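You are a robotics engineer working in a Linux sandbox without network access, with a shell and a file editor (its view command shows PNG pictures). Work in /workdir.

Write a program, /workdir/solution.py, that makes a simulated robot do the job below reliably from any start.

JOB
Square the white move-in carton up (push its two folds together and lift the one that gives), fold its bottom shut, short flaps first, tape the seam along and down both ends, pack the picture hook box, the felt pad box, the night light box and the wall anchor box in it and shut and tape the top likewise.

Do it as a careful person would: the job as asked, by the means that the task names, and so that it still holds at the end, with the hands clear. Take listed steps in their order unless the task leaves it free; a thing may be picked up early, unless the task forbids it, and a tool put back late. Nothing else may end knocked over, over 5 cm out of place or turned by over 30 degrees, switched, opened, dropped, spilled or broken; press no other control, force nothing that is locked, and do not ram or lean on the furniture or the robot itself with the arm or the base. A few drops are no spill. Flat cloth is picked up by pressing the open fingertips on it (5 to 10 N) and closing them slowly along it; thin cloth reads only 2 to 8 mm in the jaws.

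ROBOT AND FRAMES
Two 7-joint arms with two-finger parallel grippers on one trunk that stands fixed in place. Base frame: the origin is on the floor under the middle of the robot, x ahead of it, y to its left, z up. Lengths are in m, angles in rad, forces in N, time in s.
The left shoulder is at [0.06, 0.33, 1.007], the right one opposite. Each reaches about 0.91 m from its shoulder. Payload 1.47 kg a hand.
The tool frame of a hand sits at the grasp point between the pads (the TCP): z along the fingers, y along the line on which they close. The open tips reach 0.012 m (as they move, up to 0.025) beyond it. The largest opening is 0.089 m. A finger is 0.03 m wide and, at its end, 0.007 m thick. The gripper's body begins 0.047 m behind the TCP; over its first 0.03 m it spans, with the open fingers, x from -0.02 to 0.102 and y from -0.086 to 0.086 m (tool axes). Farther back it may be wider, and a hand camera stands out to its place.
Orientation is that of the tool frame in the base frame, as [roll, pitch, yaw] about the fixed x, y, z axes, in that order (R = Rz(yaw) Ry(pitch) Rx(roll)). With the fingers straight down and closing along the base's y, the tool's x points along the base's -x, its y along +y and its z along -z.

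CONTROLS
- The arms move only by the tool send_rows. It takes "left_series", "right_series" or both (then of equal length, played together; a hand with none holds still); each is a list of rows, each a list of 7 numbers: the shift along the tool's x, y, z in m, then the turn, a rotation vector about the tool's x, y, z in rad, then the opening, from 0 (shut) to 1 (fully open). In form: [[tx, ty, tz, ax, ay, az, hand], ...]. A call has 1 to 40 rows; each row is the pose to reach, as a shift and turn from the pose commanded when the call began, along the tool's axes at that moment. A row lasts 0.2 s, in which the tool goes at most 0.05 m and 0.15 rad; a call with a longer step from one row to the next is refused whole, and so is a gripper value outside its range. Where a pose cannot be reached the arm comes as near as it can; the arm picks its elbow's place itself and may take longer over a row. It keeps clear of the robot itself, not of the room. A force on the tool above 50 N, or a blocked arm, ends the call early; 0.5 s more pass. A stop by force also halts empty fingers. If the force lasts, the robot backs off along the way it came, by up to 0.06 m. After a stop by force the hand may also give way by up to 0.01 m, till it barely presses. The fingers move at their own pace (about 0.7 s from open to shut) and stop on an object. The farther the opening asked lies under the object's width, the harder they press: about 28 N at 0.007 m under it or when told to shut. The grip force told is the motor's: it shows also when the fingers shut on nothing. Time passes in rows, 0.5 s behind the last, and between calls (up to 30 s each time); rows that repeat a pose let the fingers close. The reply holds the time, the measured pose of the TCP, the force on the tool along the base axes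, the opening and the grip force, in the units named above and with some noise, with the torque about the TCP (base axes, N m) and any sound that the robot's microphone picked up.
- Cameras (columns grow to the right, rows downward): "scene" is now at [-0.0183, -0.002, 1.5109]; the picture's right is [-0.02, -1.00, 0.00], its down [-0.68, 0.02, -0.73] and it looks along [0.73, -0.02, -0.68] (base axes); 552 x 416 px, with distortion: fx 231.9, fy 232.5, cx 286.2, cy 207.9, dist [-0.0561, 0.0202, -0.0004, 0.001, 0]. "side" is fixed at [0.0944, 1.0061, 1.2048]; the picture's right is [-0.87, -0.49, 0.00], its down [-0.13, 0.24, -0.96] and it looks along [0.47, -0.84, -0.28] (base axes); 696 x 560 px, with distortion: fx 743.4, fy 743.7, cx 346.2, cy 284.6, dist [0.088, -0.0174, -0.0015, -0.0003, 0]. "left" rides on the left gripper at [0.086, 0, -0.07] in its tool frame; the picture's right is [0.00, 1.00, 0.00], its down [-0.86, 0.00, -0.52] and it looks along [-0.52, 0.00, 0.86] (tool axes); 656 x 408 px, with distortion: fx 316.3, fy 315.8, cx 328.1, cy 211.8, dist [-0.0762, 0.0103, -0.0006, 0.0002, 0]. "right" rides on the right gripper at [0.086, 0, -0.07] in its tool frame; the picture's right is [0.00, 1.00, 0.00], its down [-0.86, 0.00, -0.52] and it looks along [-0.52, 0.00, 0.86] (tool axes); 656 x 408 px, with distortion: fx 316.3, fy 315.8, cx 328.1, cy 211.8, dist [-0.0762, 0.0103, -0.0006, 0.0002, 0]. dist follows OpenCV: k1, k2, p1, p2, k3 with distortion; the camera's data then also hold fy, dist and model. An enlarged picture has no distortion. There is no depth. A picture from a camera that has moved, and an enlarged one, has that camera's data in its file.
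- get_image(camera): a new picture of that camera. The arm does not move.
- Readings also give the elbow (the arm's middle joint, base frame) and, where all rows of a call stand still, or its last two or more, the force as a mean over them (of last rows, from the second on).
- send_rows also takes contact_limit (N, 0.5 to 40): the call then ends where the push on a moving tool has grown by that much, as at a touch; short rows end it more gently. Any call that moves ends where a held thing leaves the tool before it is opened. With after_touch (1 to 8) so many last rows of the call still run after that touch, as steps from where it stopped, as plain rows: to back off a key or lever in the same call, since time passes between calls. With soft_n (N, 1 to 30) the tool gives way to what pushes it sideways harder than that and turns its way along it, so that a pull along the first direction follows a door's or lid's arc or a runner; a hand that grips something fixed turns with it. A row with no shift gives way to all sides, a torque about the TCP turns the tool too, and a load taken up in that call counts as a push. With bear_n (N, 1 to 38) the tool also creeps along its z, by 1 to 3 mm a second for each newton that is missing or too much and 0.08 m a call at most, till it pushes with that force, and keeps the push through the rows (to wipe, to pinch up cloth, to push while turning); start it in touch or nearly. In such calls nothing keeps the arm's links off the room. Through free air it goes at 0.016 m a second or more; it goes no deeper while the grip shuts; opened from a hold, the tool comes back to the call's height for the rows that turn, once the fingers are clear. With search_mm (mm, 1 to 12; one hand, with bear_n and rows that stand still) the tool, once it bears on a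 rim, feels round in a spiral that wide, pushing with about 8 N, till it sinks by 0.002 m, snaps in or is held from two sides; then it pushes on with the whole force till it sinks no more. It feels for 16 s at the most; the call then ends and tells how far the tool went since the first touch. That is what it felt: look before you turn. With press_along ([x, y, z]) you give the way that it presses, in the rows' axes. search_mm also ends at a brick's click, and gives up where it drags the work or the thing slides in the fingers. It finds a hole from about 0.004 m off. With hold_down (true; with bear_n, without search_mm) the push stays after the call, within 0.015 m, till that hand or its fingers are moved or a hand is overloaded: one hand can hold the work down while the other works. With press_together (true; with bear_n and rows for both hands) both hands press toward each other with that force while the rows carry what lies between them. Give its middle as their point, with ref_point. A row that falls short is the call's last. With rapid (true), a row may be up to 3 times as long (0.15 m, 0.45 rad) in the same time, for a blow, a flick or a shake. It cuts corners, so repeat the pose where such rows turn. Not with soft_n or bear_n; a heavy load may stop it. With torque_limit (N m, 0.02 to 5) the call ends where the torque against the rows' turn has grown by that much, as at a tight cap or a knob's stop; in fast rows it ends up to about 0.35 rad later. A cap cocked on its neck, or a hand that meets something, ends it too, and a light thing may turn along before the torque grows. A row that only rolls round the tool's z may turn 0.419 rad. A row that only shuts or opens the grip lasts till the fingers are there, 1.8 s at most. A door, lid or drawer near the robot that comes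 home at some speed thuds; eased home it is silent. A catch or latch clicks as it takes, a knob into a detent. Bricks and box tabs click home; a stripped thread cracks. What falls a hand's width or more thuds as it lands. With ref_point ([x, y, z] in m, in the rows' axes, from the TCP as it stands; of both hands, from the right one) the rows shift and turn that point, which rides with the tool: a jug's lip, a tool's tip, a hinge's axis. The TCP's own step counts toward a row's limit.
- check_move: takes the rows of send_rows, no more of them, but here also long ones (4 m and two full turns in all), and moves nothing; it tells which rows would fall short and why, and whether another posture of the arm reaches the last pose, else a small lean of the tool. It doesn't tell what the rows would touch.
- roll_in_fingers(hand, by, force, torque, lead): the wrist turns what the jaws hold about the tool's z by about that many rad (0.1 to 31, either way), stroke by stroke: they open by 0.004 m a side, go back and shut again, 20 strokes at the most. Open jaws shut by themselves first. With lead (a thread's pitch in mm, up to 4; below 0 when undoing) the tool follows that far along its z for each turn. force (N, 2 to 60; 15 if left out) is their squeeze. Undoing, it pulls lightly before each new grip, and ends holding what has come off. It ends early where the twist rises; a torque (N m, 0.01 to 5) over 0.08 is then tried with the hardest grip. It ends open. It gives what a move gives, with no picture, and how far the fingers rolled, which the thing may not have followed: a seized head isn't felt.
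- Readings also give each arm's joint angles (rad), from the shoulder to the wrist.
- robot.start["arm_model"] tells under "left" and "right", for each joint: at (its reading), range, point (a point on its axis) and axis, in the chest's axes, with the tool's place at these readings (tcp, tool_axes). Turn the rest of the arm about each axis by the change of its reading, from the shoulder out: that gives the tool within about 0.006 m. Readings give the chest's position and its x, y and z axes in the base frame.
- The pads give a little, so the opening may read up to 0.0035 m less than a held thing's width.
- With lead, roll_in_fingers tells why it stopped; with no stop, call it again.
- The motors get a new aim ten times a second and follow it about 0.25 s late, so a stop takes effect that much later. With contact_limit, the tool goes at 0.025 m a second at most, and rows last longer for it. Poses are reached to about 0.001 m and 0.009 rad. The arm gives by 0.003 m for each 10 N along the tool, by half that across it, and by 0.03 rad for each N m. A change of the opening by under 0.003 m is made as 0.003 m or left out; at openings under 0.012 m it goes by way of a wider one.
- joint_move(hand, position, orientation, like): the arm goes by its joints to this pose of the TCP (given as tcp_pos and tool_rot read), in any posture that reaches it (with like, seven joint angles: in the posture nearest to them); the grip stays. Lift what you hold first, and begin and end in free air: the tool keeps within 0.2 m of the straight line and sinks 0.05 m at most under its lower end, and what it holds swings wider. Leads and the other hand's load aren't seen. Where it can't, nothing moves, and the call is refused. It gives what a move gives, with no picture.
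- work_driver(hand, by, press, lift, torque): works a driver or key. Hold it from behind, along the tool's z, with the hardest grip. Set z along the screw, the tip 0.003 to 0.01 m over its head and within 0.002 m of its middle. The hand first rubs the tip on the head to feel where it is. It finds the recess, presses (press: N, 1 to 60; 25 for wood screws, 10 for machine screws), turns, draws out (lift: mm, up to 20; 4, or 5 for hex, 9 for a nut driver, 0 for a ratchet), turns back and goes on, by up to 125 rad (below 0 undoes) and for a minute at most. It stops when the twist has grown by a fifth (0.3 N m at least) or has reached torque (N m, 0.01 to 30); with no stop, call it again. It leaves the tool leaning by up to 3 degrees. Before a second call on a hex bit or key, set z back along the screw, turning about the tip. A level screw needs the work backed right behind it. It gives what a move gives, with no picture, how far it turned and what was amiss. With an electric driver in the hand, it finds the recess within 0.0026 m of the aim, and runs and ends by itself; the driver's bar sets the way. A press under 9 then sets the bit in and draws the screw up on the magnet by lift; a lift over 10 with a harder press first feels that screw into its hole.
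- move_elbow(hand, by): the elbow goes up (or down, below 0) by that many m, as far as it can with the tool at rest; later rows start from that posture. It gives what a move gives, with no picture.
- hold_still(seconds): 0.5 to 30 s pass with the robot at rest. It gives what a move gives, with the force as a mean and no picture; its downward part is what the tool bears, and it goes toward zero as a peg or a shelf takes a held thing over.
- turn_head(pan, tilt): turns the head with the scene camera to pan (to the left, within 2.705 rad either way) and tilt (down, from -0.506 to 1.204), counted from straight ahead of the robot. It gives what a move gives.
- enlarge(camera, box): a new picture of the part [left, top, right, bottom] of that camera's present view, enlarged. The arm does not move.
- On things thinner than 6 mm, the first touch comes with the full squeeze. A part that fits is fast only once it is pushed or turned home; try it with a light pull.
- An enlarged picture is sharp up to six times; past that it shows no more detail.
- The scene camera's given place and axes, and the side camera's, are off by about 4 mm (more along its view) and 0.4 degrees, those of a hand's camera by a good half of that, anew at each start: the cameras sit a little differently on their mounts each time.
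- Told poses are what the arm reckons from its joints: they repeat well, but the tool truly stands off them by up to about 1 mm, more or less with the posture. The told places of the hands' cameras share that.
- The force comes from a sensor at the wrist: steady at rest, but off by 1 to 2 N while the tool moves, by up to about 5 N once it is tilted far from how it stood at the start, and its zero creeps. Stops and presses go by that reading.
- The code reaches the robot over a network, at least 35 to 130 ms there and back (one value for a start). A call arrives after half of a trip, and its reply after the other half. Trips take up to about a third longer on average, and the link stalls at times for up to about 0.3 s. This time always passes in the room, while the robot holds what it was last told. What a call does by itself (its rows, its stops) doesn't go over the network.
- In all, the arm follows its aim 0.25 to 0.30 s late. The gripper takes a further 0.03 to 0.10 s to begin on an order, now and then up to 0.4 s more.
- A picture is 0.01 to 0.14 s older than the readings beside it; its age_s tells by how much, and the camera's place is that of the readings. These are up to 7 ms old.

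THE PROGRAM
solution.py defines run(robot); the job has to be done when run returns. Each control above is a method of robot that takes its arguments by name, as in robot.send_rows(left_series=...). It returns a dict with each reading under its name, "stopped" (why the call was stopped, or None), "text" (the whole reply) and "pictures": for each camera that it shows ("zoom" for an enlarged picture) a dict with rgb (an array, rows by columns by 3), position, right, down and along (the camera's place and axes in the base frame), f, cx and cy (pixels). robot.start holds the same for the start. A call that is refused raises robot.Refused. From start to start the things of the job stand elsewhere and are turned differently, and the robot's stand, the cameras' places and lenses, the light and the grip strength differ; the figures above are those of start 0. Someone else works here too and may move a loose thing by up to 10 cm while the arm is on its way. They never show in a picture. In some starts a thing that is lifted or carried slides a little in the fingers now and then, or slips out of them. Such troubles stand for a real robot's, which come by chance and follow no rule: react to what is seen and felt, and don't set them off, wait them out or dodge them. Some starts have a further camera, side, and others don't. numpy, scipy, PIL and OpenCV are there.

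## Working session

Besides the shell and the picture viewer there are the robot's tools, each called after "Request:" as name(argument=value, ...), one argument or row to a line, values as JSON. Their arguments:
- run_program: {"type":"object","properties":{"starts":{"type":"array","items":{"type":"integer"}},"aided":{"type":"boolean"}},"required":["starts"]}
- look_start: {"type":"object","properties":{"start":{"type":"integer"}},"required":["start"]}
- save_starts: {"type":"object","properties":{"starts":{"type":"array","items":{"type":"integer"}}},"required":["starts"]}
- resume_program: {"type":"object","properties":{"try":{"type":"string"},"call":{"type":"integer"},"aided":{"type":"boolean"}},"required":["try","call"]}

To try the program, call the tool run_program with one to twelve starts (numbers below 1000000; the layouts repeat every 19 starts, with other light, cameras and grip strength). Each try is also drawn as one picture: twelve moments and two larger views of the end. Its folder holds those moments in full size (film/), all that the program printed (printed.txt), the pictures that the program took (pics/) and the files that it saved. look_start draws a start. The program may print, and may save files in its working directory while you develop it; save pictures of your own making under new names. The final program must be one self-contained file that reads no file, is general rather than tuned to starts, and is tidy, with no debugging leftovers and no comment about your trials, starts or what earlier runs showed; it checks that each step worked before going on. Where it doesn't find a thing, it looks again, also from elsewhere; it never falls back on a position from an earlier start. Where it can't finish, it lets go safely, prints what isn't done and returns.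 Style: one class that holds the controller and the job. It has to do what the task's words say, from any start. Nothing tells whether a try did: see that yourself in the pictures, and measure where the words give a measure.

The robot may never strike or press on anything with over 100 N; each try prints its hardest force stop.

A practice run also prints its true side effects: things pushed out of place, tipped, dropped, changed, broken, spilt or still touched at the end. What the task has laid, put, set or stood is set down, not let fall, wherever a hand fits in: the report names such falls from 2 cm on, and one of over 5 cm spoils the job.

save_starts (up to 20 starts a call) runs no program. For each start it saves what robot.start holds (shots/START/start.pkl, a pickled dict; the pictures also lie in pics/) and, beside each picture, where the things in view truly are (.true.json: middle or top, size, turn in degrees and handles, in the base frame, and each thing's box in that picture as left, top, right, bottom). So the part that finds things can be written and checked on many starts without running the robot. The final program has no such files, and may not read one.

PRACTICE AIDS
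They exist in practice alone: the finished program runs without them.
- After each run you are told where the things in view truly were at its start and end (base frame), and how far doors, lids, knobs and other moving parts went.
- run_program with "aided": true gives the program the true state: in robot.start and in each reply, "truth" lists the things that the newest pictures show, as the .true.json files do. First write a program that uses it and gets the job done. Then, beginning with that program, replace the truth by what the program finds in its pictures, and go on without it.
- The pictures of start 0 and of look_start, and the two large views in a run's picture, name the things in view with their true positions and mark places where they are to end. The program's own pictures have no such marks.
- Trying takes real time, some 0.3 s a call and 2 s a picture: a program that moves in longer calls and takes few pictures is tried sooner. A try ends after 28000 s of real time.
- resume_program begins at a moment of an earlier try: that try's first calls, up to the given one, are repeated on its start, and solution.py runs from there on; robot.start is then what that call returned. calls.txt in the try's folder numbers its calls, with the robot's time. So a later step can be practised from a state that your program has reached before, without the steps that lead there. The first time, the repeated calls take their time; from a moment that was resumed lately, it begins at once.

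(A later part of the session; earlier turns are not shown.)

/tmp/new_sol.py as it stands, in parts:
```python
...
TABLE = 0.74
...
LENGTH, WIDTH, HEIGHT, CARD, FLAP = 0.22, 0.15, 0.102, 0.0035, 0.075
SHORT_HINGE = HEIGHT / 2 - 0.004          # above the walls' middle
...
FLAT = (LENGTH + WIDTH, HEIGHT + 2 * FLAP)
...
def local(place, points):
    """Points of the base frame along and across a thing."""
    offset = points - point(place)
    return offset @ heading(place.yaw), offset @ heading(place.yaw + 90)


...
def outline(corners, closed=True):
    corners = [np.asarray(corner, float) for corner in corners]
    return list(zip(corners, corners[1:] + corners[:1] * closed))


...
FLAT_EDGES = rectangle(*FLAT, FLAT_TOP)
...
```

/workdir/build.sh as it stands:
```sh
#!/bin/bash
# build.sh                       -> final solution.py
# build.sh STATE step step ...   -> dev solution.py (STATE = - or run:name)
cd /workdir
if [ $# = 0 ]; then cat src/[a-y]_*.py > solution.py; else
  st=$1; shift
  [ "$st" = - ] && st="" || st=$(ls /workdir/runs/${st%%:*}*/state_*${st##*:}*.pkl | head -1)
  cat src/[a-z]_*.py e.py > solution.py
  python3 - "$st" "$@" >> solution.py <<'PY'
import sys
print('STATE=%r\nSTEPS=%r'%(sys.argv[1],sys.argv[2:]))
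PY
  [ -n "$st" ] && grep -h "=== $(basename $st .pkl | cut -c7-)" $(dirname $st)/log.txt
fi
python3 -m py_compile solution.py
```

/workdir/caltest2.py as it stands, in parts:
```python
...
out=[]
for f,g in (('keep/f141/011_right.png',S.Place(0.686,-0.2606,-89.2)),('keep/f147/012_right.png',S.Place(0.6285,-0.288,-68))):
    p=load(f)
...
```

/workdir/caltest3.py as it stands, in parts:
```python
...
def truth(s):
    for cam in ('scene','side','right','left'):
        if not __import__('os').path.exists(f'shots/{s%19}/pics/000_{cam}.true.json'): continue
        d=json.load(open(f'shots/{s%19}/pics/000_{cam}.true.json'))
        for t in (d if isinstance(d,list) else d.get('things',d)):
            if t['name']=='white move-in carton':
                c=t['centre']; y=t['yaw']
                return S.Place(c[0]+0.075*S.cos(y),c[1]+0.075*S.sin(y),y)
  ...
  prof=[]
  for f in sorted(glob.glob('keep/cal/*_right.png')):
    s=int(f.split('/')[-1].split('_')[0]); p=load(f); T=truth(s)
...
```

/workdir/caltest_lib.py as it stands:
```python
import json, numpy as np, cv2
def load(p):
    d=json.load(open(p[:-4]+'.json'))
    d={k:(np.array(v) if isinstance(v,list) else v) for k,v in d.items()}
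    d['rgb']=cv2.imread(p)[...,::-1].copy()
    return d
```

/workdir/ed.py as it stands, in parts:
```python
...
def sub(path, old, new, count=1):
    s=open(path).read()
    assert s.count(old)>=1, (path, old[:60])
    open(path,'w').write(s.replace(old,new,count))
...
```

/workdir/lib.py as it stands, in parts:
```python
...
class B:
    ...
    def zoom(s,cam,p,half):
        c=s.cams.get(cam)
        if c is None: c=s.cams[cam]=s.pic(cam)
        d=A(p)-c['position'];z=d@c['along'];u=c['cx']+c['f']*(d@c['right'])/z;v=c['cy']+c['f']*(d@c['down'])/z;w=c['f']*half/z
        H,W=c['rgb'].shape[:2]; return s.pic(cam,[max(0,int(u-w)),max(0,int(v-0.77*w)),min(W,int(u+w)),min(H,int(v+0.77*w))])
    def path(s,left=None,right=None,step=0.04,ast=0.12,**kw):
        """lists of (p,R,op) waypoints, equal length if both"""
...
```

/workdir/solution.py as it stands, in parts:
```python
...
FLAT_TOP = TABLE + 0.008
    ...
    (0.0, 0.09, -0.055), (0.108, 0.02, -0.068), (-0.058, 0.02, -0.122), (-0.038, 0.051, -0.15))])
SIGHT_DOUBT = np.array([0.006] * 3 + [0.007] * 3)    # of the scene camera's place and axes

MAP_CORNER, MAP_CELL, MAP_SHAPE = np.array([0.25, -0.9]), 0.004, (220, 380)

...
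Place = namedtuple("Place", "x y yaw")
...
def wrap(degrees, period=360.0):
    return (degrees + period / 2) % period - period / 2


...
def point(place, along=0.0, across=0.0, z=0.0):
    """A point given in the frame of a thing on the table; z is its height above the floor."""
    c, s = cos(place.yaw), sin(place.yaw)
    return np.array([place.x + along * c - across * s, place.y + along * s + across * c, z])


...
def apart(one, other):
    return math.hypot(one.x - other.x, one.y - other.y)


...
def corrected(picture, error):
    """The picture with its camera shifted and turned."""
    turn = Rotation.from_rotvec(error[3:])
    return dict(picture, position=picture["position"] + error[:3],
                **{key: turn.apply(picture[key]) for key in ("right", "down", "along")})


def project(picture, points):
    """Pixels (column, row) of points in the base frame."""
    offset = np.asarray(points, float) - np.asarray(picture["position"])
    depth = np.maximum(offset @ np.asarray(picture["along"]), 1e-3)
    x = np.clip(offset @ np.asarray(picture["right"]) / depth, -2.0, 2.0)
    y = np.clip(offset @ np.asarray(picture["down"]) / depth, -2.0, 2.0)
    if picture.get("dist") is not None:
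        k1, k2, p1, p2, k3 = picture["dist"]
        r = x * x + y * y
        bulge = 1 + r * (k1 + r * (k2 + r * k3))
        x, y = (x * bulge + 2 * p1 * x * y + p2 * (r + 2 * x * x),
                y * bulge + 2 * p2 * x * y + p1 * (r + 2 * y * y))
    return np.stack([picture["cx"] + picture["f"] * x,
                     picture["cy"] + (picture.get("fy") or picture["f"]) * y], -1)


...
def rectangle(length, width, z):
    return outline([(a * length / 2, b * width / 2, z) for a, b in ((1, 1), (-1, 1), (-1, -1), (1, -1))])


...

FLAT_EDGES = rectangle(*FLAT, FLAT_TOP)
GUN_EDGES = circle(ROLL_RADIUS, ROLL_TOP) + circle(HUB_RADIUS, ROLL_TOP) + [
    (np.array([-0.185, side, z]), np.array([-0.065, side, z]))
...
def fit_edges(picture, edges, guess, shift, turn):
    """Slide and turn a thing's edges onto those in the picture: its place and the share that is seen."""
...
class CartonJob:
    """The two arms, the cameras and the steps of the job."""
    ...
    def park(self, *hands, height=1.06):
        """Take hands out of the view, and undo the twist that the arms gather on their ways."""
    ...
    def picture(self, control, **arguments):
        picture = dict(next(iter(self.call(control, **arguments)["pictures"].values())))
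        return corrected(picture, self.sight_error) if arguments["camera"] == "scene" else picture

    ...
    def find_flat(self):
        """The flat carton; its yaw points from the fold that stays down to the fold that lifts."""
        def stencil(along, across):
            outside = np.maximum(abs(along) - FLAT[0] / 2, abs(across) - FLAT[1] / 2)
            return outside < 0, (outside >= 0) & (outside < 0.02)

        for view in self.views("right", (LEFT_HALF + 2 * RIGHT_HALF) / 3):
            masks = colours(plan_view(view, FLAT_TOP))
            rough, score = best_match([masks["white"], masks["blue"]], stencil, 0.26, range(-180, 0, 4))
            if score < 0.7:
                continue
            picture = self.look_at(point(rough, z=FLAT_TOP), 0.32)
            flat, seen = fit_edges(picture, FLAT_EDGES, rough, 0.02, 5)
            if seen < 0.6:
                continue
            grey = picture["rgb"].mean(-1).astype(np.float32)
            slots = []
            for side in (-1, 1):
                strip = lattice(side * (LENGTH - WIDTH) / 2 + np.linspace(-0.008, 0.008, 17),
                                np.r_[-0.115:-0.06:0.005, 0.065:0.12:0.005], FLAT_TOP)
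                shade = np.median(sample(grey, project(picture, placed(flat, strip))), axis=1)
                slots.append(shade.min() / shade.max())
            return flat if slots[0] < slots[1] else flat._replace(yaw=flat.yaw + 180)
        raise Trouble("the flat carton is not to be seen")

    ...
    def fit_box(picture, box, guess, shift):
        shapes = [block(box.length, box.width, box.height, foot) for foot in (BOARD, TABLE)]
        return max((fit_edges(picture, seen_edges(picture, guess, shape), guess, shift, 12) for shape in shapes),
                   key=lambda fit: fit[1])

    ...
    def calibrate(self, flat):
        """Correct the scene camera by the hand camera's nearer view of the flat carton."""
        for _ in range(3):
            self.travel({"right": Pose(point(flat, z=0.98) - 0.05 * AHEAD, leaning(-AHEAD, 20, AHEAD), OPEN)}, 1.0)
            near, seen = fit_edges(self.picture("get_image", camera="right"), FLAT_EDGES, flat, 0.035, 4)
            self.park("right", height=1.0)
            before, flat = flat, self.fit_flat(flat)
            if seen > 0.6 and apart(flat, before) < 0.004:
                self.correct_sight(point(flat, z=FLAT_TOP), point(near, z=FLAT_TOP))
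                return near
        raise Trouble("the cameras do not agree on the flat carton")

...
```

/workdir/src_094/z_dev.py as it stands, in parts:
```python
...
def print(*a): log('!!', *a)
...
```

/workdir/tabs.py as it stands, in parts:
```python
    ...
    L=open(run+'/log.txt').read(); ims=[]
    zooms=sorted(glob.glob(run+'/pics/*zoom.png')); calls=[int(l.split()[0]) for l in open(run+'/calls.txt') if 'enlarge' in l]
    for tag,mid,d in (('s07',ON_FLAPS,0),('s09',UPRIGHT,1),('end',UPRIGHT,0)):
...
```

View /workdir/runs/094_start140/film.png

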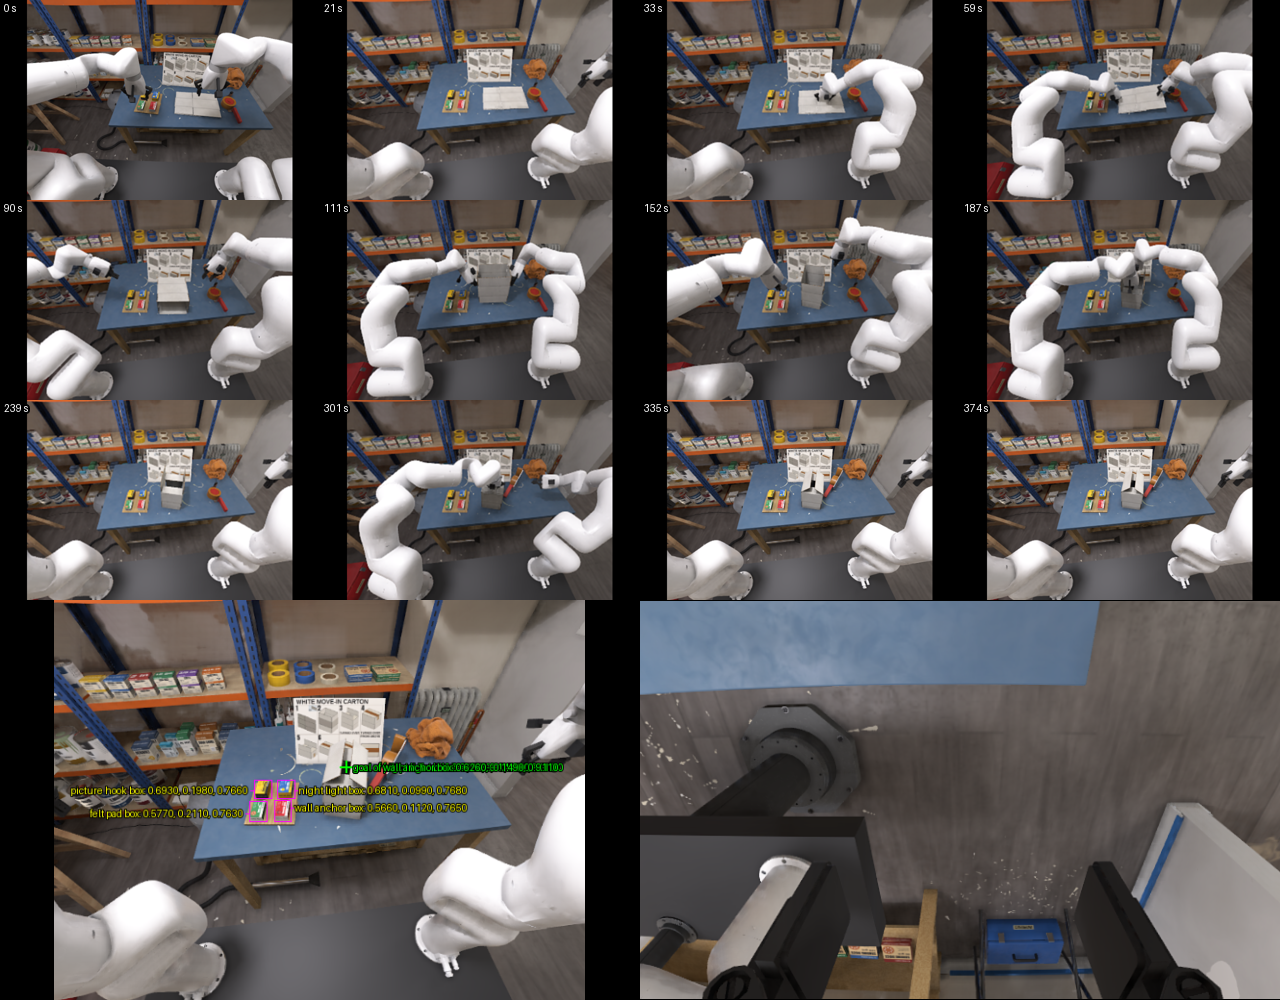

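```bash
cd /workdir; cat > depthtest.py <<'E'
import sys, json, glob, numpy as np, cv2, os
from multiprocessing import Pool
import solution as S
from caltest_lib import *
def things(s):
    T={}
    for cam in ('scene','side','right','left'):
        f=f'shots/{s%19}/pics/000_{cam}.true.json'
        if os.path.exists(f):
            d=json.load(open(f))
            for t in (d if isinstance(d,list) else d.get('things',d)): T[t['name']]=t
    return T
D=(-0.009,-0.006,-0.003,0,0.003,0.006,0.009)
def sh(p,d): return S.corrected(p,np.r_[p['along']*d,0,0,0])
def one(d):
    s=int(d.split('start')[1]); T=things(s); out=[]
    R=sorted(glob.glob(d+'/pics/*_right.png'))[1:]
    z=load(sorted(glob.glob(d+'/pics/*_zoom.png'))[1])
    p=load(R[0]); g=S.Place(p['position'][0]-0.007,p['position'][1],0)
    best=max((S.fit_edges(z,S.FLAT_EDGES,g._replace(yaw=y),0.02,10) for y in range(-120,-60,18)),key=lambda f:f[1])[0]
    out.append('flat '+' '.join('%.2f'%S.fit_edges(sh(p,k),S.FLAT_EDGES,best,0.035,4)[1] for k in D))
    if len(R)>3 and 'red tape gun' in T:
        t=T['red tape gun']; gp=S.Place(t['centre'][0],t['centre'][1],t['yaw']); gp=S.Place(*S.point(gp,0.035,0.0085)[:2],gp.yaw)
        for f in R[1:]:
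            p=load(f)
            if 0.95<p['position'][2]<1.04 and p['position'][1]<-0.35:
                out.append('gun  '+' '.join('%.2f'%S.fit_edges(sh(p,k),S.GUN_EDGES,gp,0.02,6)[1] for k in D)); break
    for f in sorted(glob.glob(d+'/pics/*_left.png'))[1:]:
        p=load(f); at=p['position']+p['along']*(0.78-p['position'][2])/p['along'][2]
        if p['position'][2]>1.0: continue
        box=min(S.BOXES,key=lambda b:np.linalg.norm(np.array(T[b.name]['centre'])-at) if b.name in T else 9); t=T[box.name]
        if np.linalg.norm(np.array(t['centre'])-at)>0.08: continue
        g=S.Place(t['centre'][0],t['centre'][1],t['yaw'])
        out.append('box  '+' '.join('%.2f'%S.CartonJob.fit_box(sh(p,k),box,g,0.018)[1] for k in D)+' '+box.name[:5])
    return s,out
if __name__=='__main__':
    with Pool(4) as P:
        for s,out in P.imap(one,sorted(glob.glob('runs/093_*')+glob.glob('runs/094_start1[34][0-35-9]')+glob.glob('runs/094_start144'))):
            print(s,' | '.join(out),flush=True)
E
nproc; time python3 -W ignore depthtest.py
```

```text
2
126 flat 0.57 0.66 0.82 0.85 0.91 0.80 0.75 | gun  0.68 1.00 1.00 1.00 1.00 1.00 0.88 | box  0.99 1.00 1.00 1.00 1.00 1.00 1.00 pictu | box  0.99 0.99 1.00 1.00 1.00 1.00 1.00 felt  | box  0.98 1.00 1.00 1.00 1.00 1.00 1.00 night | box  0.92 1.00 1.00 1.00 1.00 1.00 1.00 wall 
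127 flat 0.60 0.81 0.85 0.84 0.88 0.78 0.67 | box  1.00 1.00 1.00 1.00 1.00 1.00 0.99 pictu | box  1.00 1.00 1.00 1.00 1.00 1.00 0.98 felt  | box  1.00 1.00 1.00 1.00 1.00 1.00 0.98 night | box  1.00 1.00 1.00 1.00 1.00 1.00 0.98 wall 
128 flat 0.60 0.66 0.77 0.78 0.82 0.78 0.72 | box  0.86 0.82 0.98 1.00 1.00 1.00 1.00 pictu | box  0.82 0.85 0.99 1.00 1.00 1.00 1.00 felt  | box  0.82 0.90 1.00 1.00 1.00 1.00 1.00 night | box  0.78 0.86 0.89 1.00 1.00 1.00 1.00 wall 
129 flat 0.51 0.57 0.73 0.81 0.95 0.83 0.78 | box  1.00 1.00 1.00 1.00 1.00 1.00 0.98 pictu | box  1.00 1.00 1.00 1.00 1.00 0.99 0.98 felt  | box  1.00 1.00 1.00 1.00 1.00 1.00 0.98 wall 
130 flat 0.54 0.60 0.72 0.78 0.87 0.90 0.78 | box  1.00 1.00 1.00 1.00 0.99 0.99 0.98 pictu | box  1.00 1.00 1.00 1.00 1.00 1.00 0.98 felt  | box  1.00 1.00 1.00 1.00 1.00 1.00 1.00 wall 
131 flat 0.52 0.62 0.77 0.79 0.81 0.78 0.72 | box  1.00 1.00 1.00 1.00 1.00 1.00 1.00 pictu | box  1.00 1.00 1.00 1.00 1.00 1.00 1.00 felt  | box  1.00 1.00 1.00 1.00 1.00 1.00 1.00 night | box  1.00 1.00 1.00 1.00 1.00 1.00 1.00 wall 
132 flat 0.53 0.58 0.69 0.78 0.75 0.87 0.72 | box  1.00 1.00 1.00 1.00 1.00 1.00 1.00 pictu | box  1.00 1.00 1.00 1.00 1.00 1.00 1.00 felt  | box  1.00 1.00 1.00 1.00 1.00 1.00 1.00 wall 
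133 flat 0.48 0.49 0.51 0.62 0.77 0.80 0.88 | box  1.00 1.00 1.00 1.00 1.00 1.00 1.00 pictu | box  1.00 1.00 1.00 0.99 1.00 1.00 0.98 felt  | box  1.00 1.00 1.00 1.00 1.00 1.00 1.00 night | box  1.00 1.00 1.00 1.00 1.00 1.00 0.99 wall 
134 flat 0.62 0.80 0.84 0.92 0.83 0.75 0.64
135 flat 0.52 0.61 0.73 0.81 0.95 0.86 0.74 | box  0.85 1.00 1.00 1.00 1.00 1.00 1.00 pictu | box  0.87 1.00 1.00 1.00 1.00 1.00 1.00 felt  | box  0.92 1.00 1.00 1.00 1.00 1.00 1.00 wall 
136 flat 0.54 0.59 0.70 0.77 0.77 0.86 0.78 | box  0.99 0.98 0.99 0.99 0.98 1.00 1.00 pictu | box  1.00 1.00 1.00 1.00 1.00 1.00 1.00 felt  | box  1.00 1.00 1.00 1.00 1.00 1.00 1.00 night | box  1.00 1.00 1.00 1.00 1.00 1.00 0.99 wall 
137 flat 0.71 0.85 0.86 0.75 0.65 0.62 0.55 | box  1.00 1.00 1.00 1.00 1.00 1.00 1.00 pictu | box  1.00 1.00 1.00 1.00 1.00 1.00 1.00 felt  | box  1.00 1.00 1.00 1.00 1.00 1.00 1.00 wall 
138 flat 0.78 0.83 0.86 0.94 0.84 0.73 0.65 | box  1.00 1.00 1.00 1.00 1.00 1.00 0.98 pictu | box  1.00 1.00 1.00 1.00 1.00 1.00 0.98 felt 
139 flat 0.62 0.75 0.75 0.89 0.84 0.76 0.68 | box  0.88 1.00 1.00 1.00 1.00 1.00 1.00 pictu | box  0.92 1.00 1.00 1.00 1.00 1.00 1.00 felt  | box  0.90 1.00 1.00 1.00 1.00 1.00 1.00 night | box  0.92 1.00 1.00 1.00 1.00 1.00 1.00 wall 
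140 flat 0.57 0.63 0.80 0.82 0.85 0.85 0.78
141 flat 0.49 0.50 0.48 0.58 0.79 0.81 0.84
142 flat 0.61 0.75 0.81 0.82 0.88 0.82 0.80 | gun  0.80 1.00 1.00 1.00 1.00 1.00 0.84 | box  1.00 1.00 1.00 1.00 1.00 1.00 1.00 pictu | box  1.00 1.00 1.00 1.00 1.00 1.00 1.00 felt  | box  1.00 1.00 1.00 1.00 1.00 1.00 1.00 night | box  1.00 1.00 1.00 1.00 1.00 1.00 1.00 wall 
143 flat 0.49 0.50 0.51 0.65 0.75 0.72 0.87 | box  1.00 1.00 1.00 1.00 1.00 0.99 0.96 pictu | box  1.00 1.00 1.00 1.00 1.00 1.00 1.00 felt  | box  0.99 0.98 0.98 0.98 0.98 0.98 0.98 night | box  1.00 1.00 1.00 1.00 1.00 1.00 0.99 wall 
144 flat 0.62 0.75 0.82 0.96 0.91 0.79 0.76 | box  0.91 1.00 1.00 1.00 1.00 1.00 1.00 pictu | box  0.91 1.00 1.00 1.00 1.00 1.00 1.00 felt  | box  0.92 1.00 1.00 1.00 1.00 1.00 1.00 wall 
145 flat 0.62 0.78 0.81 0.90 0.84 0.74 0.65 | gun  0.96 1.00 1.00 1.00 0.98 0.90 0.74 | box  0.99 0.99 0.99 1.00 0.99 0.99 0.98 pictu | box  0.98 1.00 1.00 1.00 1.00 1.00 1.00 felt  | box  1.00 1.00 1.00 1.00 1.00 1.00 1.00 night | box  1.00 1.00 1.00 1.00 1.00 1.00 1.00 wall 
146 flat 0.55 0.68 0.79 0.84 0.94 0.87 0.75 | box  0.96 1.00 1.00 1.00 1.00 1.00 1.00 pictu | box  1.00 1.00 1.00 1.00 1.00 1.00 1.00 felt  | box  1.00 1.00 1.00 1.00 1.00 1.00 1.00 night | box  1.00 1.00 1.00 1.00 1.00 1.00 1.00 wall 
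147 flat 0.49 0.49 0.51 0.58 0.78 0.82 0.87
148 flat 0.55 0.63 0.79 0.82 0.92 0.83 0.74 | box  0.86 1.00 1.00 1.00 1.00 1.00 1.00 pictu | box  0.88 1.00 1.00 1.00 1.00 1.00 1.00 felt  | box  0.76 0.94 0.98 0.95 0.97 0.99 0.96 night | box  0.85 0.82 1.00 1.00 1.00 1.00 1.00 wall 
real	0m44.932s
user	1m21.454s
sys	0m6.162s
```

```bash
cd /workdir; cat > caltest4.py <<'E'
import sys, json, glob, numpy as np, cv2, time
import solution as S
from solution import *
from caltest_lib import *
from caltest3 import truth
def flat_outline():
    edges = []
    for end, hinge, z in ((-1, SHORT_HINGE, TABLE + 0.006), (1, HEIGHT / 2, TABLE + 0.012)):
        fold, cut, rim = end * (FLAT[0] + CARD) / 2, end * (FLAT[0] - CARD) / 2, hinge + FLAP + CARD / 2
        edges += outline([(fold, -hinge, z), (fold, hinge, z)], closed=False)
        for side in (-1, 1):
            edges += outline([(cut, side * hinge, z), (cut, side * rim, z), ((WIDTH - LENGTH) / 2, side * rim, TABLE + 0.012)], closed=False)
    return edges
O=flat_outline()
def sh(p,d): return S.corrected(p,np.r_[p['along']*d,0,0,0])
D=np.arange(-0.012,0.0121,0.003)
for f in sorted(glob.glob('keep/cal/*_right.png')):
    s=int(f.split('/')[-1].split('_')[0]); p=load(f); T=truth(s)
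    z=load(f.replace('right','zoom'))
    if T is None: T=max((S.fit_edges(z,O,S.Place(p['position'][0]-0.007,p['position'][1],y),0.02,10) for y in (*range(-120,-60,18),*range(60,120,18))),key=lambda f:f[1])[0]
    g,zs=S.fit_edges(z,S.FLAT_EDGES,T,0.03,5); g2,zs2=S.fit_edges(z,O,g,0.025,6)
    t=time.time(); fits=[S.fit_edges(sh(p,d),O,g,0.035,4) for d in D]; t=time.time()-t
    i=int(np.argmax([f[1]-abs(d) for f,d in zip(fits,D)])); pl=fits[i][0]
    E=lambda q:'%5.1f %5.1f %4.1f'%(*np.array(S.local(T,S.point(q)))*1000,q.yaw-T.yaw)
    print(s,'scene',E(g),'%.2f'%zs,'stepped',E(g2),'%.2f'%zs2,'| hand',E(pl),'d %.0f'%(D[i]*1000),' '.join('%.2f'%f[1] for f in fits),'%.1fs'%t)
for d,g in (('keep/f141',Place(0.686,-0.2606,-89.2)),('keep/f147',Place(0.6285,-0.288,-68))):
  for E in (FLAT_EDGES,O):
    r=[]; q=g
    for f in sorted(glob.glob(d+'/*zoom.png'))[1:20]:
        q,seen=fit_edges(load(f),E,q,0.025,6); r.append([q.x*1000,q.y*1000,q.yaw,seen])
    print(np.round(np.mean(r,0),2),np.round(np.ptp(r,axis=0),2))
E
python3 -W ignore caltest4.py; cp solution.py /tmp/new_sol.py; cp v/final_092.py /tmp/old_sol.py; python3 -W ignore sliptest.py | cut -c1-50
```

```text
126 scene   1.1   1.1  0.7 0.99 stepped   1.1  -0.1 -0.3 1.00 | hand   0.3   3.8  0.2 d -3 0.54 0.56 0.68 0.97 0.96 0.95 0.74 0.69 0.62 0.4s
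127 scene  -0.7  -1.1  0.8 1.00 stepped  -1.3  -2.4  0.0 1.00 | hand   2.3   2.4  0.4 d -3 0.53 0.54 0.99 0.99 0.98 0.90 0.79 0.62 0.63 0.4s
128 scene   7.0   4.4  0.2 0.97 stepped   4.8   4.0 -0.4 1.00 | hand  -0.2   1.7 -0.2 d -0 0.50 0.53 0.75 0.89 0.89 0.88 0.78 0.66 0.62 0.4s
129 scene   0.0 -11.2 -0.8 0.96 stepped   0.0  -9.4  0.2 1.00 | hand   1.3  -2.5  0.1 d -0 0.53 0.55 0.56 0.94 0.95 0.95 0.89 0.63 0.61 0.4s
130 scene  10.8   8.6  0.1 0.94 stepped   8.4   5.9  0.1 1.00 | hand   1.1   2.0 -0.4 d -0 0.51 0.53 0.63 0.95 0.96 0.96 0.82 0.69 0.65 0.4s
131 scene   2.4   3.1  0.2 0.98 stepped  -0.0   2.0 -0.6 1.00 | hand   0.1   2.1 -0.6 d -3 0.49 0.50 0.60 0.89 0.88 0.87 0.76 0.64 0.56 0.4s
132 scene  10.7   1.3  0.6 0.93 stepped   9.1  -1.6  0.4 1.00 | hand   3.6   0.4  0.2 d -0 0.52 0.52 0.53 0.81 0.97 0.97 0.82 0.66 0.60 0.4s
133 scene   3.8  -0.4  0.0 0.95 stepped   1.9  -3.5 -0.2 1.00 | hand   4.6  -1.2  0.3 d 3 0.50 0.50 0.50 0.51 0.59 1.00 1.00 1.00 0.82 0.4s
134 scene   1.5   2.2  0.1 0.96 stepped   0.2  -0.3 -0.1 1.00 | hand  -2.0  -3.4 -0.3 d -0 0.53 0.69 0.96 0.95 0.96 0.83 0.69 0.65 0.56 0.4s
135 scene  -0.3  -4.2  0.1 1.00 stepped  -2.0  -5.6 -0.9 0.99 | hand  -1.1  -1.2 -0.6 d -0 0.51 0.52 0.52 0.96 0.96 0.96 0.85 0.74 0.59 0.4s
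136 scene   6.5  15.6 -0.7 0.80 stepped   5.1  15.2 -0.5 1.00 | hand  -1.1   4.1 -0.0 d -0 0.51 0.52 0.52 0.82 0.95 0.95 0.92 0.75 0.64 0.4s
137 scene  -7.9   3.2  0.8 0.98 stepped  -8.7   2.1 -0.2 1.00 | hand  -3.2  -0.6 -0.0 d -12 0.89 0.88 0.87 0.85 0.72 0.56 0.51 0.53 0.53 0.4s
138 scene   1.6   1.8  0.7 0.98 stepped   0.2  -0.0 -0.1 1.00 | hand  -4.1   1.6  0.4 d -6 0.55 0.98 0.98 0.97 0.89 0.73 0.74 0.63 0.54 0.4s
139 scene   1.2   5.1  0.7 0.98 stepped   1.0   3.7 -0.3 1.00 | hand   0.0   2.9  0.2 d -3 0.52 0.55 0.88 0.94 0.92 0.88 0.65 0.54 0.51 0.4s
140 scene   3.1  -1.2  1.2 0.96 stepped   2.2  -4.4  0.6 0.99 | hand  -0.1   0.7  0.4 d 3 0.52 0.54 0.63 0.97 0.98 0.98 0.90 0.71 0.64 0.4s
141 scene   5.6  -4.1  0.7 0.98 stepped   3.8  -5.4 -0.3 1.00 | hand  -1.8   0.7 -0.1 d 6 0.50 0.50 0.49 0.51 0.51 0.86 1.00 1.00 0.90 0.4s
142 scene  -0.1   0.7  0.5 1.00 stepped   0.7  -0.4 -0.1 1.00 | hand  -0.5   0.2  0.2 d -3 0.53 0.53 0.90 0.98 0.97 0.94 0.84 0.73 0.54 0.4s
143 scene  11.5   4.9 -0.4 0.80 stepped  10.9   4.7 -0.4 1.00 | hand  -2.1   1.4  0.1 d 3 0.49 0.49 0.51 0.51 0.79 0.92 0.92 0.89 0.73 0.4s
144 scene  -1.1  13.9  0.8 0.99 stepped  -3.0  12.6  0.0 1.00 | hand  -0.7   1.6  0.1 d -3 0.54 0.56 0.85 0.95 0.94 0.91 0.81 0.76 0.60 0.4s
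145 scene   1.9   6.0  0.7 1.00 stepped   0.6   4.8 -0.1 1.00 | hand   0.6  -0.1 -0.3 d -0 0.56 0.56 0.95 0.96 0.97 0.75 0.70 0.69 0.56 0.4s
146 scene   0.7   3.8  1.1 0.98 stepped   0.7   2.5  0.1 1.00 | hand  -0.6   2.9 -0.0 d -0 0.51 0.55 0.59 0.99 0.99 0.98 0.79 0.71 0.63 0.4s
147 scene  -3.0   4.5  0.7 0.99 stepped  -4.4   4.4 -0.5 1.00 | hand   0.4   0.2 -0.5 d 6 0.49 0.49 0.48 0.50 0.50 0.89 0.90 0.90 0.82 0.4s
148 scene  -6.0 -12.8 -0.8 0.89 stepped  -6.6 -12.1  0.2 1.00 | hand  -1.2  -1.8  0.6 d -0 0.53 0.55 0.76 0.95 0.96 0.95 0.76 0.66 0.59 0.4s
[ 686.03 -260.21  -89.21    0.99] [0.62 2.5  0.2  0.05]
[ 684.75 -258.73  -90.23    1.  ] [0.  0.  0.2 0. ]
[ 627.58 -286.68  -67.75    0.98] [1.87 1.88 0.8  0.03]
[ 626.59 -285.6   -68.43    1.  ] [0.62 0.62 0.2  0.  ]
126 share 0.93 n 86 aside 0.2..0.7 | -0.6,-0.6/-0.
127 share 0.93 n 86 aside -1.1..-0.7 | -0.5,-0.9/-
128 share 0.88 n 85 aside 1.4..2.0 | -0.6,-1.1/-0.
129 share 0.86 n 86 aside 2.8..3.3 | -0.8,-1.0/-0.
130 share 0.89 n 84 aside 0.5..1.0 | 0.6,0.3/2.0,0
131 share 0.92 n 85 aside 0.0..0.3 | -1.1,-1.0/-0.
132 share 0.92 n 85 aside -1.3..-0.7 | -0.4,-1.3/-
133 share 0.98 n 82 aside -1.9..-1.6 | -0.5,-1.3/-
134 share 0.96 n 89 aside -1.3..-0.9 | nan,nan/-0.
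135 share 0.91 n 84 aside 1.5..1.9 | -1.1,-1.1/-0.
136 share 0.93 n 83 aside 1.6..2.0 | -1.1,-0.6/-0.
137 share 0.83 n 88 aside 2.3..2.9 | -0.8,-0.6/-0.
```

```bash
cd /workdir; cat ed.py; python3 - <<'E'
from ed import *
sub(A,'''FLAT_EDGES = rectangle(*FLAT, FLAT_TOP)
''','''def flat_panel(end, hinge, z):
    """The free edges of a panel of the flat carton's top layer; its fold, at height z, stands out beyond its flaps."""
    fold, cut, rim = end * (FLAT[0] + CARD) / 2, end * (FLAT[0] - CARD) / 2, hinge + FLAP + CARD / 2
    flaps = [[(cut, side * hinge, z), (cut, side * rim, z), ((WIDTH - LENGTH) / 2, side * rim, FLAT_TOP + CARD)]
             for side in (-1, 1)]
    return [edge for line in ([(fold, -hinge, z), (fold, hinge, z)], *flaps) for edge in outline(line, closed=False)]


FLAT_EDGES = flat_panel(-1, SHORT_HINGE, FLAT_TOP - CARD / 2) + flat_panel(1, HEIGHT / 2, FLAT_TOP + CARD)
''')
sub(C,'''            flat, seen = fit_edges(picture, FLAT_EDGES, rough, 0.02, 5)
''','''            flat, seen = fit_edges(picture, rectangle(*FLAT, FLAT_TOP), rough, 0.02, 5)
''')
sub(C,'''            return flat if slots[0] < slots[1] else flat._replace(yaw=flat.yaw + 180)
''','''            flat = flat if slots[0] < slots[1] else flat._replace(yaw=flat.yaw + 180)
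            return fit_edges(picture, FLAT_EDGES, flat, 0.01, 2)[0]
''')
sub(D,'''            near, seen = fit_edges(self.picture("get_image", camera="right"), FLAT_EDGES, flat, 0.035, 4)
''','''            picture = self.picture("get_image", camera="right")     # Its scale is a few percent in doubt.
            near, seen = max((fit_edges(corrected(picture, np.r_[depth * picture["along"], 0, 0, 0]), FLAT_EDGES, flat,
                                        0.035, 4) for depth in np.linspace(-0.012, 0.012, 9)), key=lambda fit: fit[1])
''')
E
grep -n '"along"\]' src/*.py | head; ./build.sh && awk 'length>120' solution.py; python3 - <<'E'
import pickle
s=pickle.load(open('/workdir/shots/8/start.pkl','rb'))
print({k:type(v) for k,v in s['pictures']['right'].items()})
E
```

```text
import re
def sub(path, old, new, count=1):
    s=open(path).read()
    assert s.count(old)>=1, (path, old[:60])
    open(path,'w').write(s.replace(old,new,count))
def cut(path, start, end, new):
    s=open(path).read(); i=s.index(start); k=s.index(end,i+1) if end else len(s)
    open(path,'w').write(s[:i]+new+s[k:])
A,B,C,D,E,Z=('/workdir/src/%s.py'%n for n in ('a_head','b_ctrl','c_see','d_job','e_run','z_dev'))
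src/a_head.py:225:    depth = np.maximum(offset @ np.asarray(picture["along"]), 1e-3)
src/a_head.py:244:    return picture["along"] + level @ np.array([picture["right"], picture["down"]])
src/c_see.py:26:        half = self.overview["f"] * radius / ((spot - self.overview["position"]) @ self.overview["along"])
src/d_job.py:18:            near, seen = max((fit_edges(corrected(picture, np.r_[depth * picture["along"], 0, 0, 0]), FLAT_EDGES, flat,
{'position': <class 'numpy.ndarray'>, 'right': <class 'numpy.ndarray'>, 'down': <class 'numpy.ndarray'>, 'along': <class 'numpy.ndarray'>, 'f': <class 'float'>, 'cx': <class 'float'>, 'cy': <class 'float'>, 'fy': <class 'float'>, 'dist': <class 'numpy.ndarray'>, 'model': <class 'str'>, 'age_s': <class 'float'>, 'rgb': <class 'numpy.ndarray'>}
```

```bash
cd /workdir; python3 - <<'E'
from ed import *
cut(D,'''            picture = self.picture("get_image", camera="right")     # Its''','''            self.park("right", height=1.0)
            before''','''            picture = self.picture("get_image", camera="right")
            near, seen = max((fit_edges(magnified(picture, scale), FLAT_EDGES, flat, 0.035, 4)
                              for scale in LENS_DOUBT), key=lambda fit: fit[1])
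''')
sub(A,'''def project(picture, points):''','''def magnified(picture, scale):
    """The picture with its camera's focal length scaled."""
    return dict(picture, f=picture["f"] * scale, fy=picture["fy"] * scale)


def project(picture, points):''')
sub(A,'''# of the scene camera's place and axes
''','''# of the scene camera's place and axes
LENS_DOUBT = np.linspace(0.96, 1.04, 9)              # of a hand camera's scale
''')
E
./build.sh; awk 'length>120' solution.py; cat > caltest5.py <<'E'
import glob
from solution import *
import solution as S
from caltest_lib import *
from caltest3 import truth
R=[]
for f in sorted(glob.glob('keep/cal/*_right.png')):
    s=int(f.split('/')[-1].split('_')[0]); p=load(f); T=truth(s); z=load(f.replace('right','zoom'))
    class J(CartonJob):
        def __init__(s): pass
        def views(s,*a): yield z
        def look_at(s,*a): return z
    g=J().find_flat(); T=T or g
    fits=[fit_edges(magnified(p,k),FLAT_EDGES,g,0.035,4) for k in LENS_DOUBT]
    pl,seen=max(fits,key=lambda f:f[1])
    e=[*np.array(local(T,point(pl)))*1000,wrap(pl.yaw-T.yaw)]; R.append(e)
    print(s,np.round(e,1),'scene yaw %.1f refit %.1f'%(wrap(g.yaw-T.yaw),1000*apart(g,fit_edges(z,FLAT_EDGES,g,0.025,6)[0])),' '.join('%.2f'%f[1] for f in fits))
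print(np.mean(R,0),np.std(R,0))
E
python3 -W ignore caltest5.py
```

```text
126 [0.6 4.  0.1] scene yaw -0.1 refit 0.0 0.56 0.55 0.55 0.97 0.97 0.95 0.73 0.67 0.61
127 [2.4 2.7 0.4] scene yaw 0.1 refit 0.0 0.52 0.53 0.87 0.99 0.98 0.86 0.75 0.63 0.64
128 [ 0.4  2.3 -0.1] scene yaw -0.5 refit 0.0 0.49 0.51 0.53 0.89 0.89 0.87 0.79 0.69 0.59
129 [ 1.7 -2.5  0.1] scene yaw 0.2 refit 0.0 0.53 0.54 0.55 0.79 0.95 0.95 0.88 0.63 0.58
130 [ 1.3  2.2 -0.4] scene yaw 0.1 refit 0.0 0.52 0.51 0.53 0.95 0.96 0.95 0.79 0.70 0.62
131 [ 0.1  1.8 -0.6] scene yaw -0.4 refit 0.0 0.47 0.49 0.50 0.81 0.88 0.87 0.76 0.59 0.55
132 [3.9 0.3 0.3] scene yaw 0.4 refit 0.0 0.51 0.50 0.53 0.79 0.97 0.97 0.81 0.70 0.59
133 [ 4.6 -1.3  0.3] scene yaw -0.1 refit 0.0 0.50 0.50 0.51 0.51 0.51 1.00 1.00 0.98 0.74
134 [-1.8 -3.5 -0.4] scene yaw 0.0 refit 0.0 0.54 0.53 0.85 0.95 0.96 0.83 0.68 0.60 0.56
135 [-0.7 -1.3 -0.5] scene yaw -0.8 refit 0.0 0.51 0.53 0.52 0.85 0.96 0.96 0.85 0.66 0.57
136 [-1.2  4.2 -0.1] scene yaw -0.4 refit 0.0 0.56 0.51 0.53 0.81 0.95 0.95 0.89 0.73 0.63
137 [-2.7 -1.2  0.1] scene yaw -0.2 refit 0.0 0.75 0.89 0.87 0.85 0.76 0.56 0.52 0.52 0.50
138 [-4.3  1.1  0.6] scene yaw 0.0 refit 0.0 0.56 0.77 0.98 0.97 0.88 0.74 0.72 0.63 0.54
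139 [-0.   3.1  0.1] scene yaw -0.2 refit 0.0 0.50 0.53 0.88 0.95 0.91 0.86 0.66 0.54 0.51
140 [0.1 0.9 0.5] scene yaw 0.3 refit 0.0 0.52 0.55 0.52 0.88 0.97 0.98 0.89 0.73 0.63
141 [-1.8  1.6 -0.1] scene yaw -0.2 refit 0.0 0.49 0.50 0.49 0.51 0.51 1.00 1.00 1.00 0.88
142 [-0.3  0.4  0.3] scene yaw -0.2 refit 0.0 0.53 0.55 0.73 0.98 0.97 0.92 0.86 0.72 0.53
143 [-2.2  1.6  0. ] scene yaw -0.4 refit 0.0 0.50 0.49 0.50 0.51 0.79 0.92 0.92 0.89 0.66
144 [-0.8  1.6  0.2] scene yaw 0.1 refit 0.0 0.56 0.55 0.73 0.95 0.94 0.91 0.79 0.76 0.56
145 [ 0.9 -0.2 -0.2] scene yaw -0.1 refit 0.0 0.55 0.56 0.81 0.95 0.96 0.75 0.70 0.67 0.54
146 [-0.4  3.2 -0.1] scene yaw 0.3 refit 0.0 0.52 0.53 0.56 0.98 0.99 0.98 0.82 0.68 0.61
147 [ 1.3  0.7 -0.6] scene yaw -0.3 refit 0.0 0.50 0.50 0.48 0.50 0.50 0.90 0.90 0.90 0.79
148 [-0.9 -1.1  0.5] scene yaw 0.1 refit 0.0 0.53 0.53 0.58 0.95 0.95 0.97 0.73 0.64 0.58
[0.01619677 0.88688038 0.01187529] [1.98085418 1.99003598 0.34359482]
```

```bash
cd /workdir; ./build.sh; cp solution.py v/final_095.py; rm -rf src_095; cp -r src src_095
```

```text
(no output)
```

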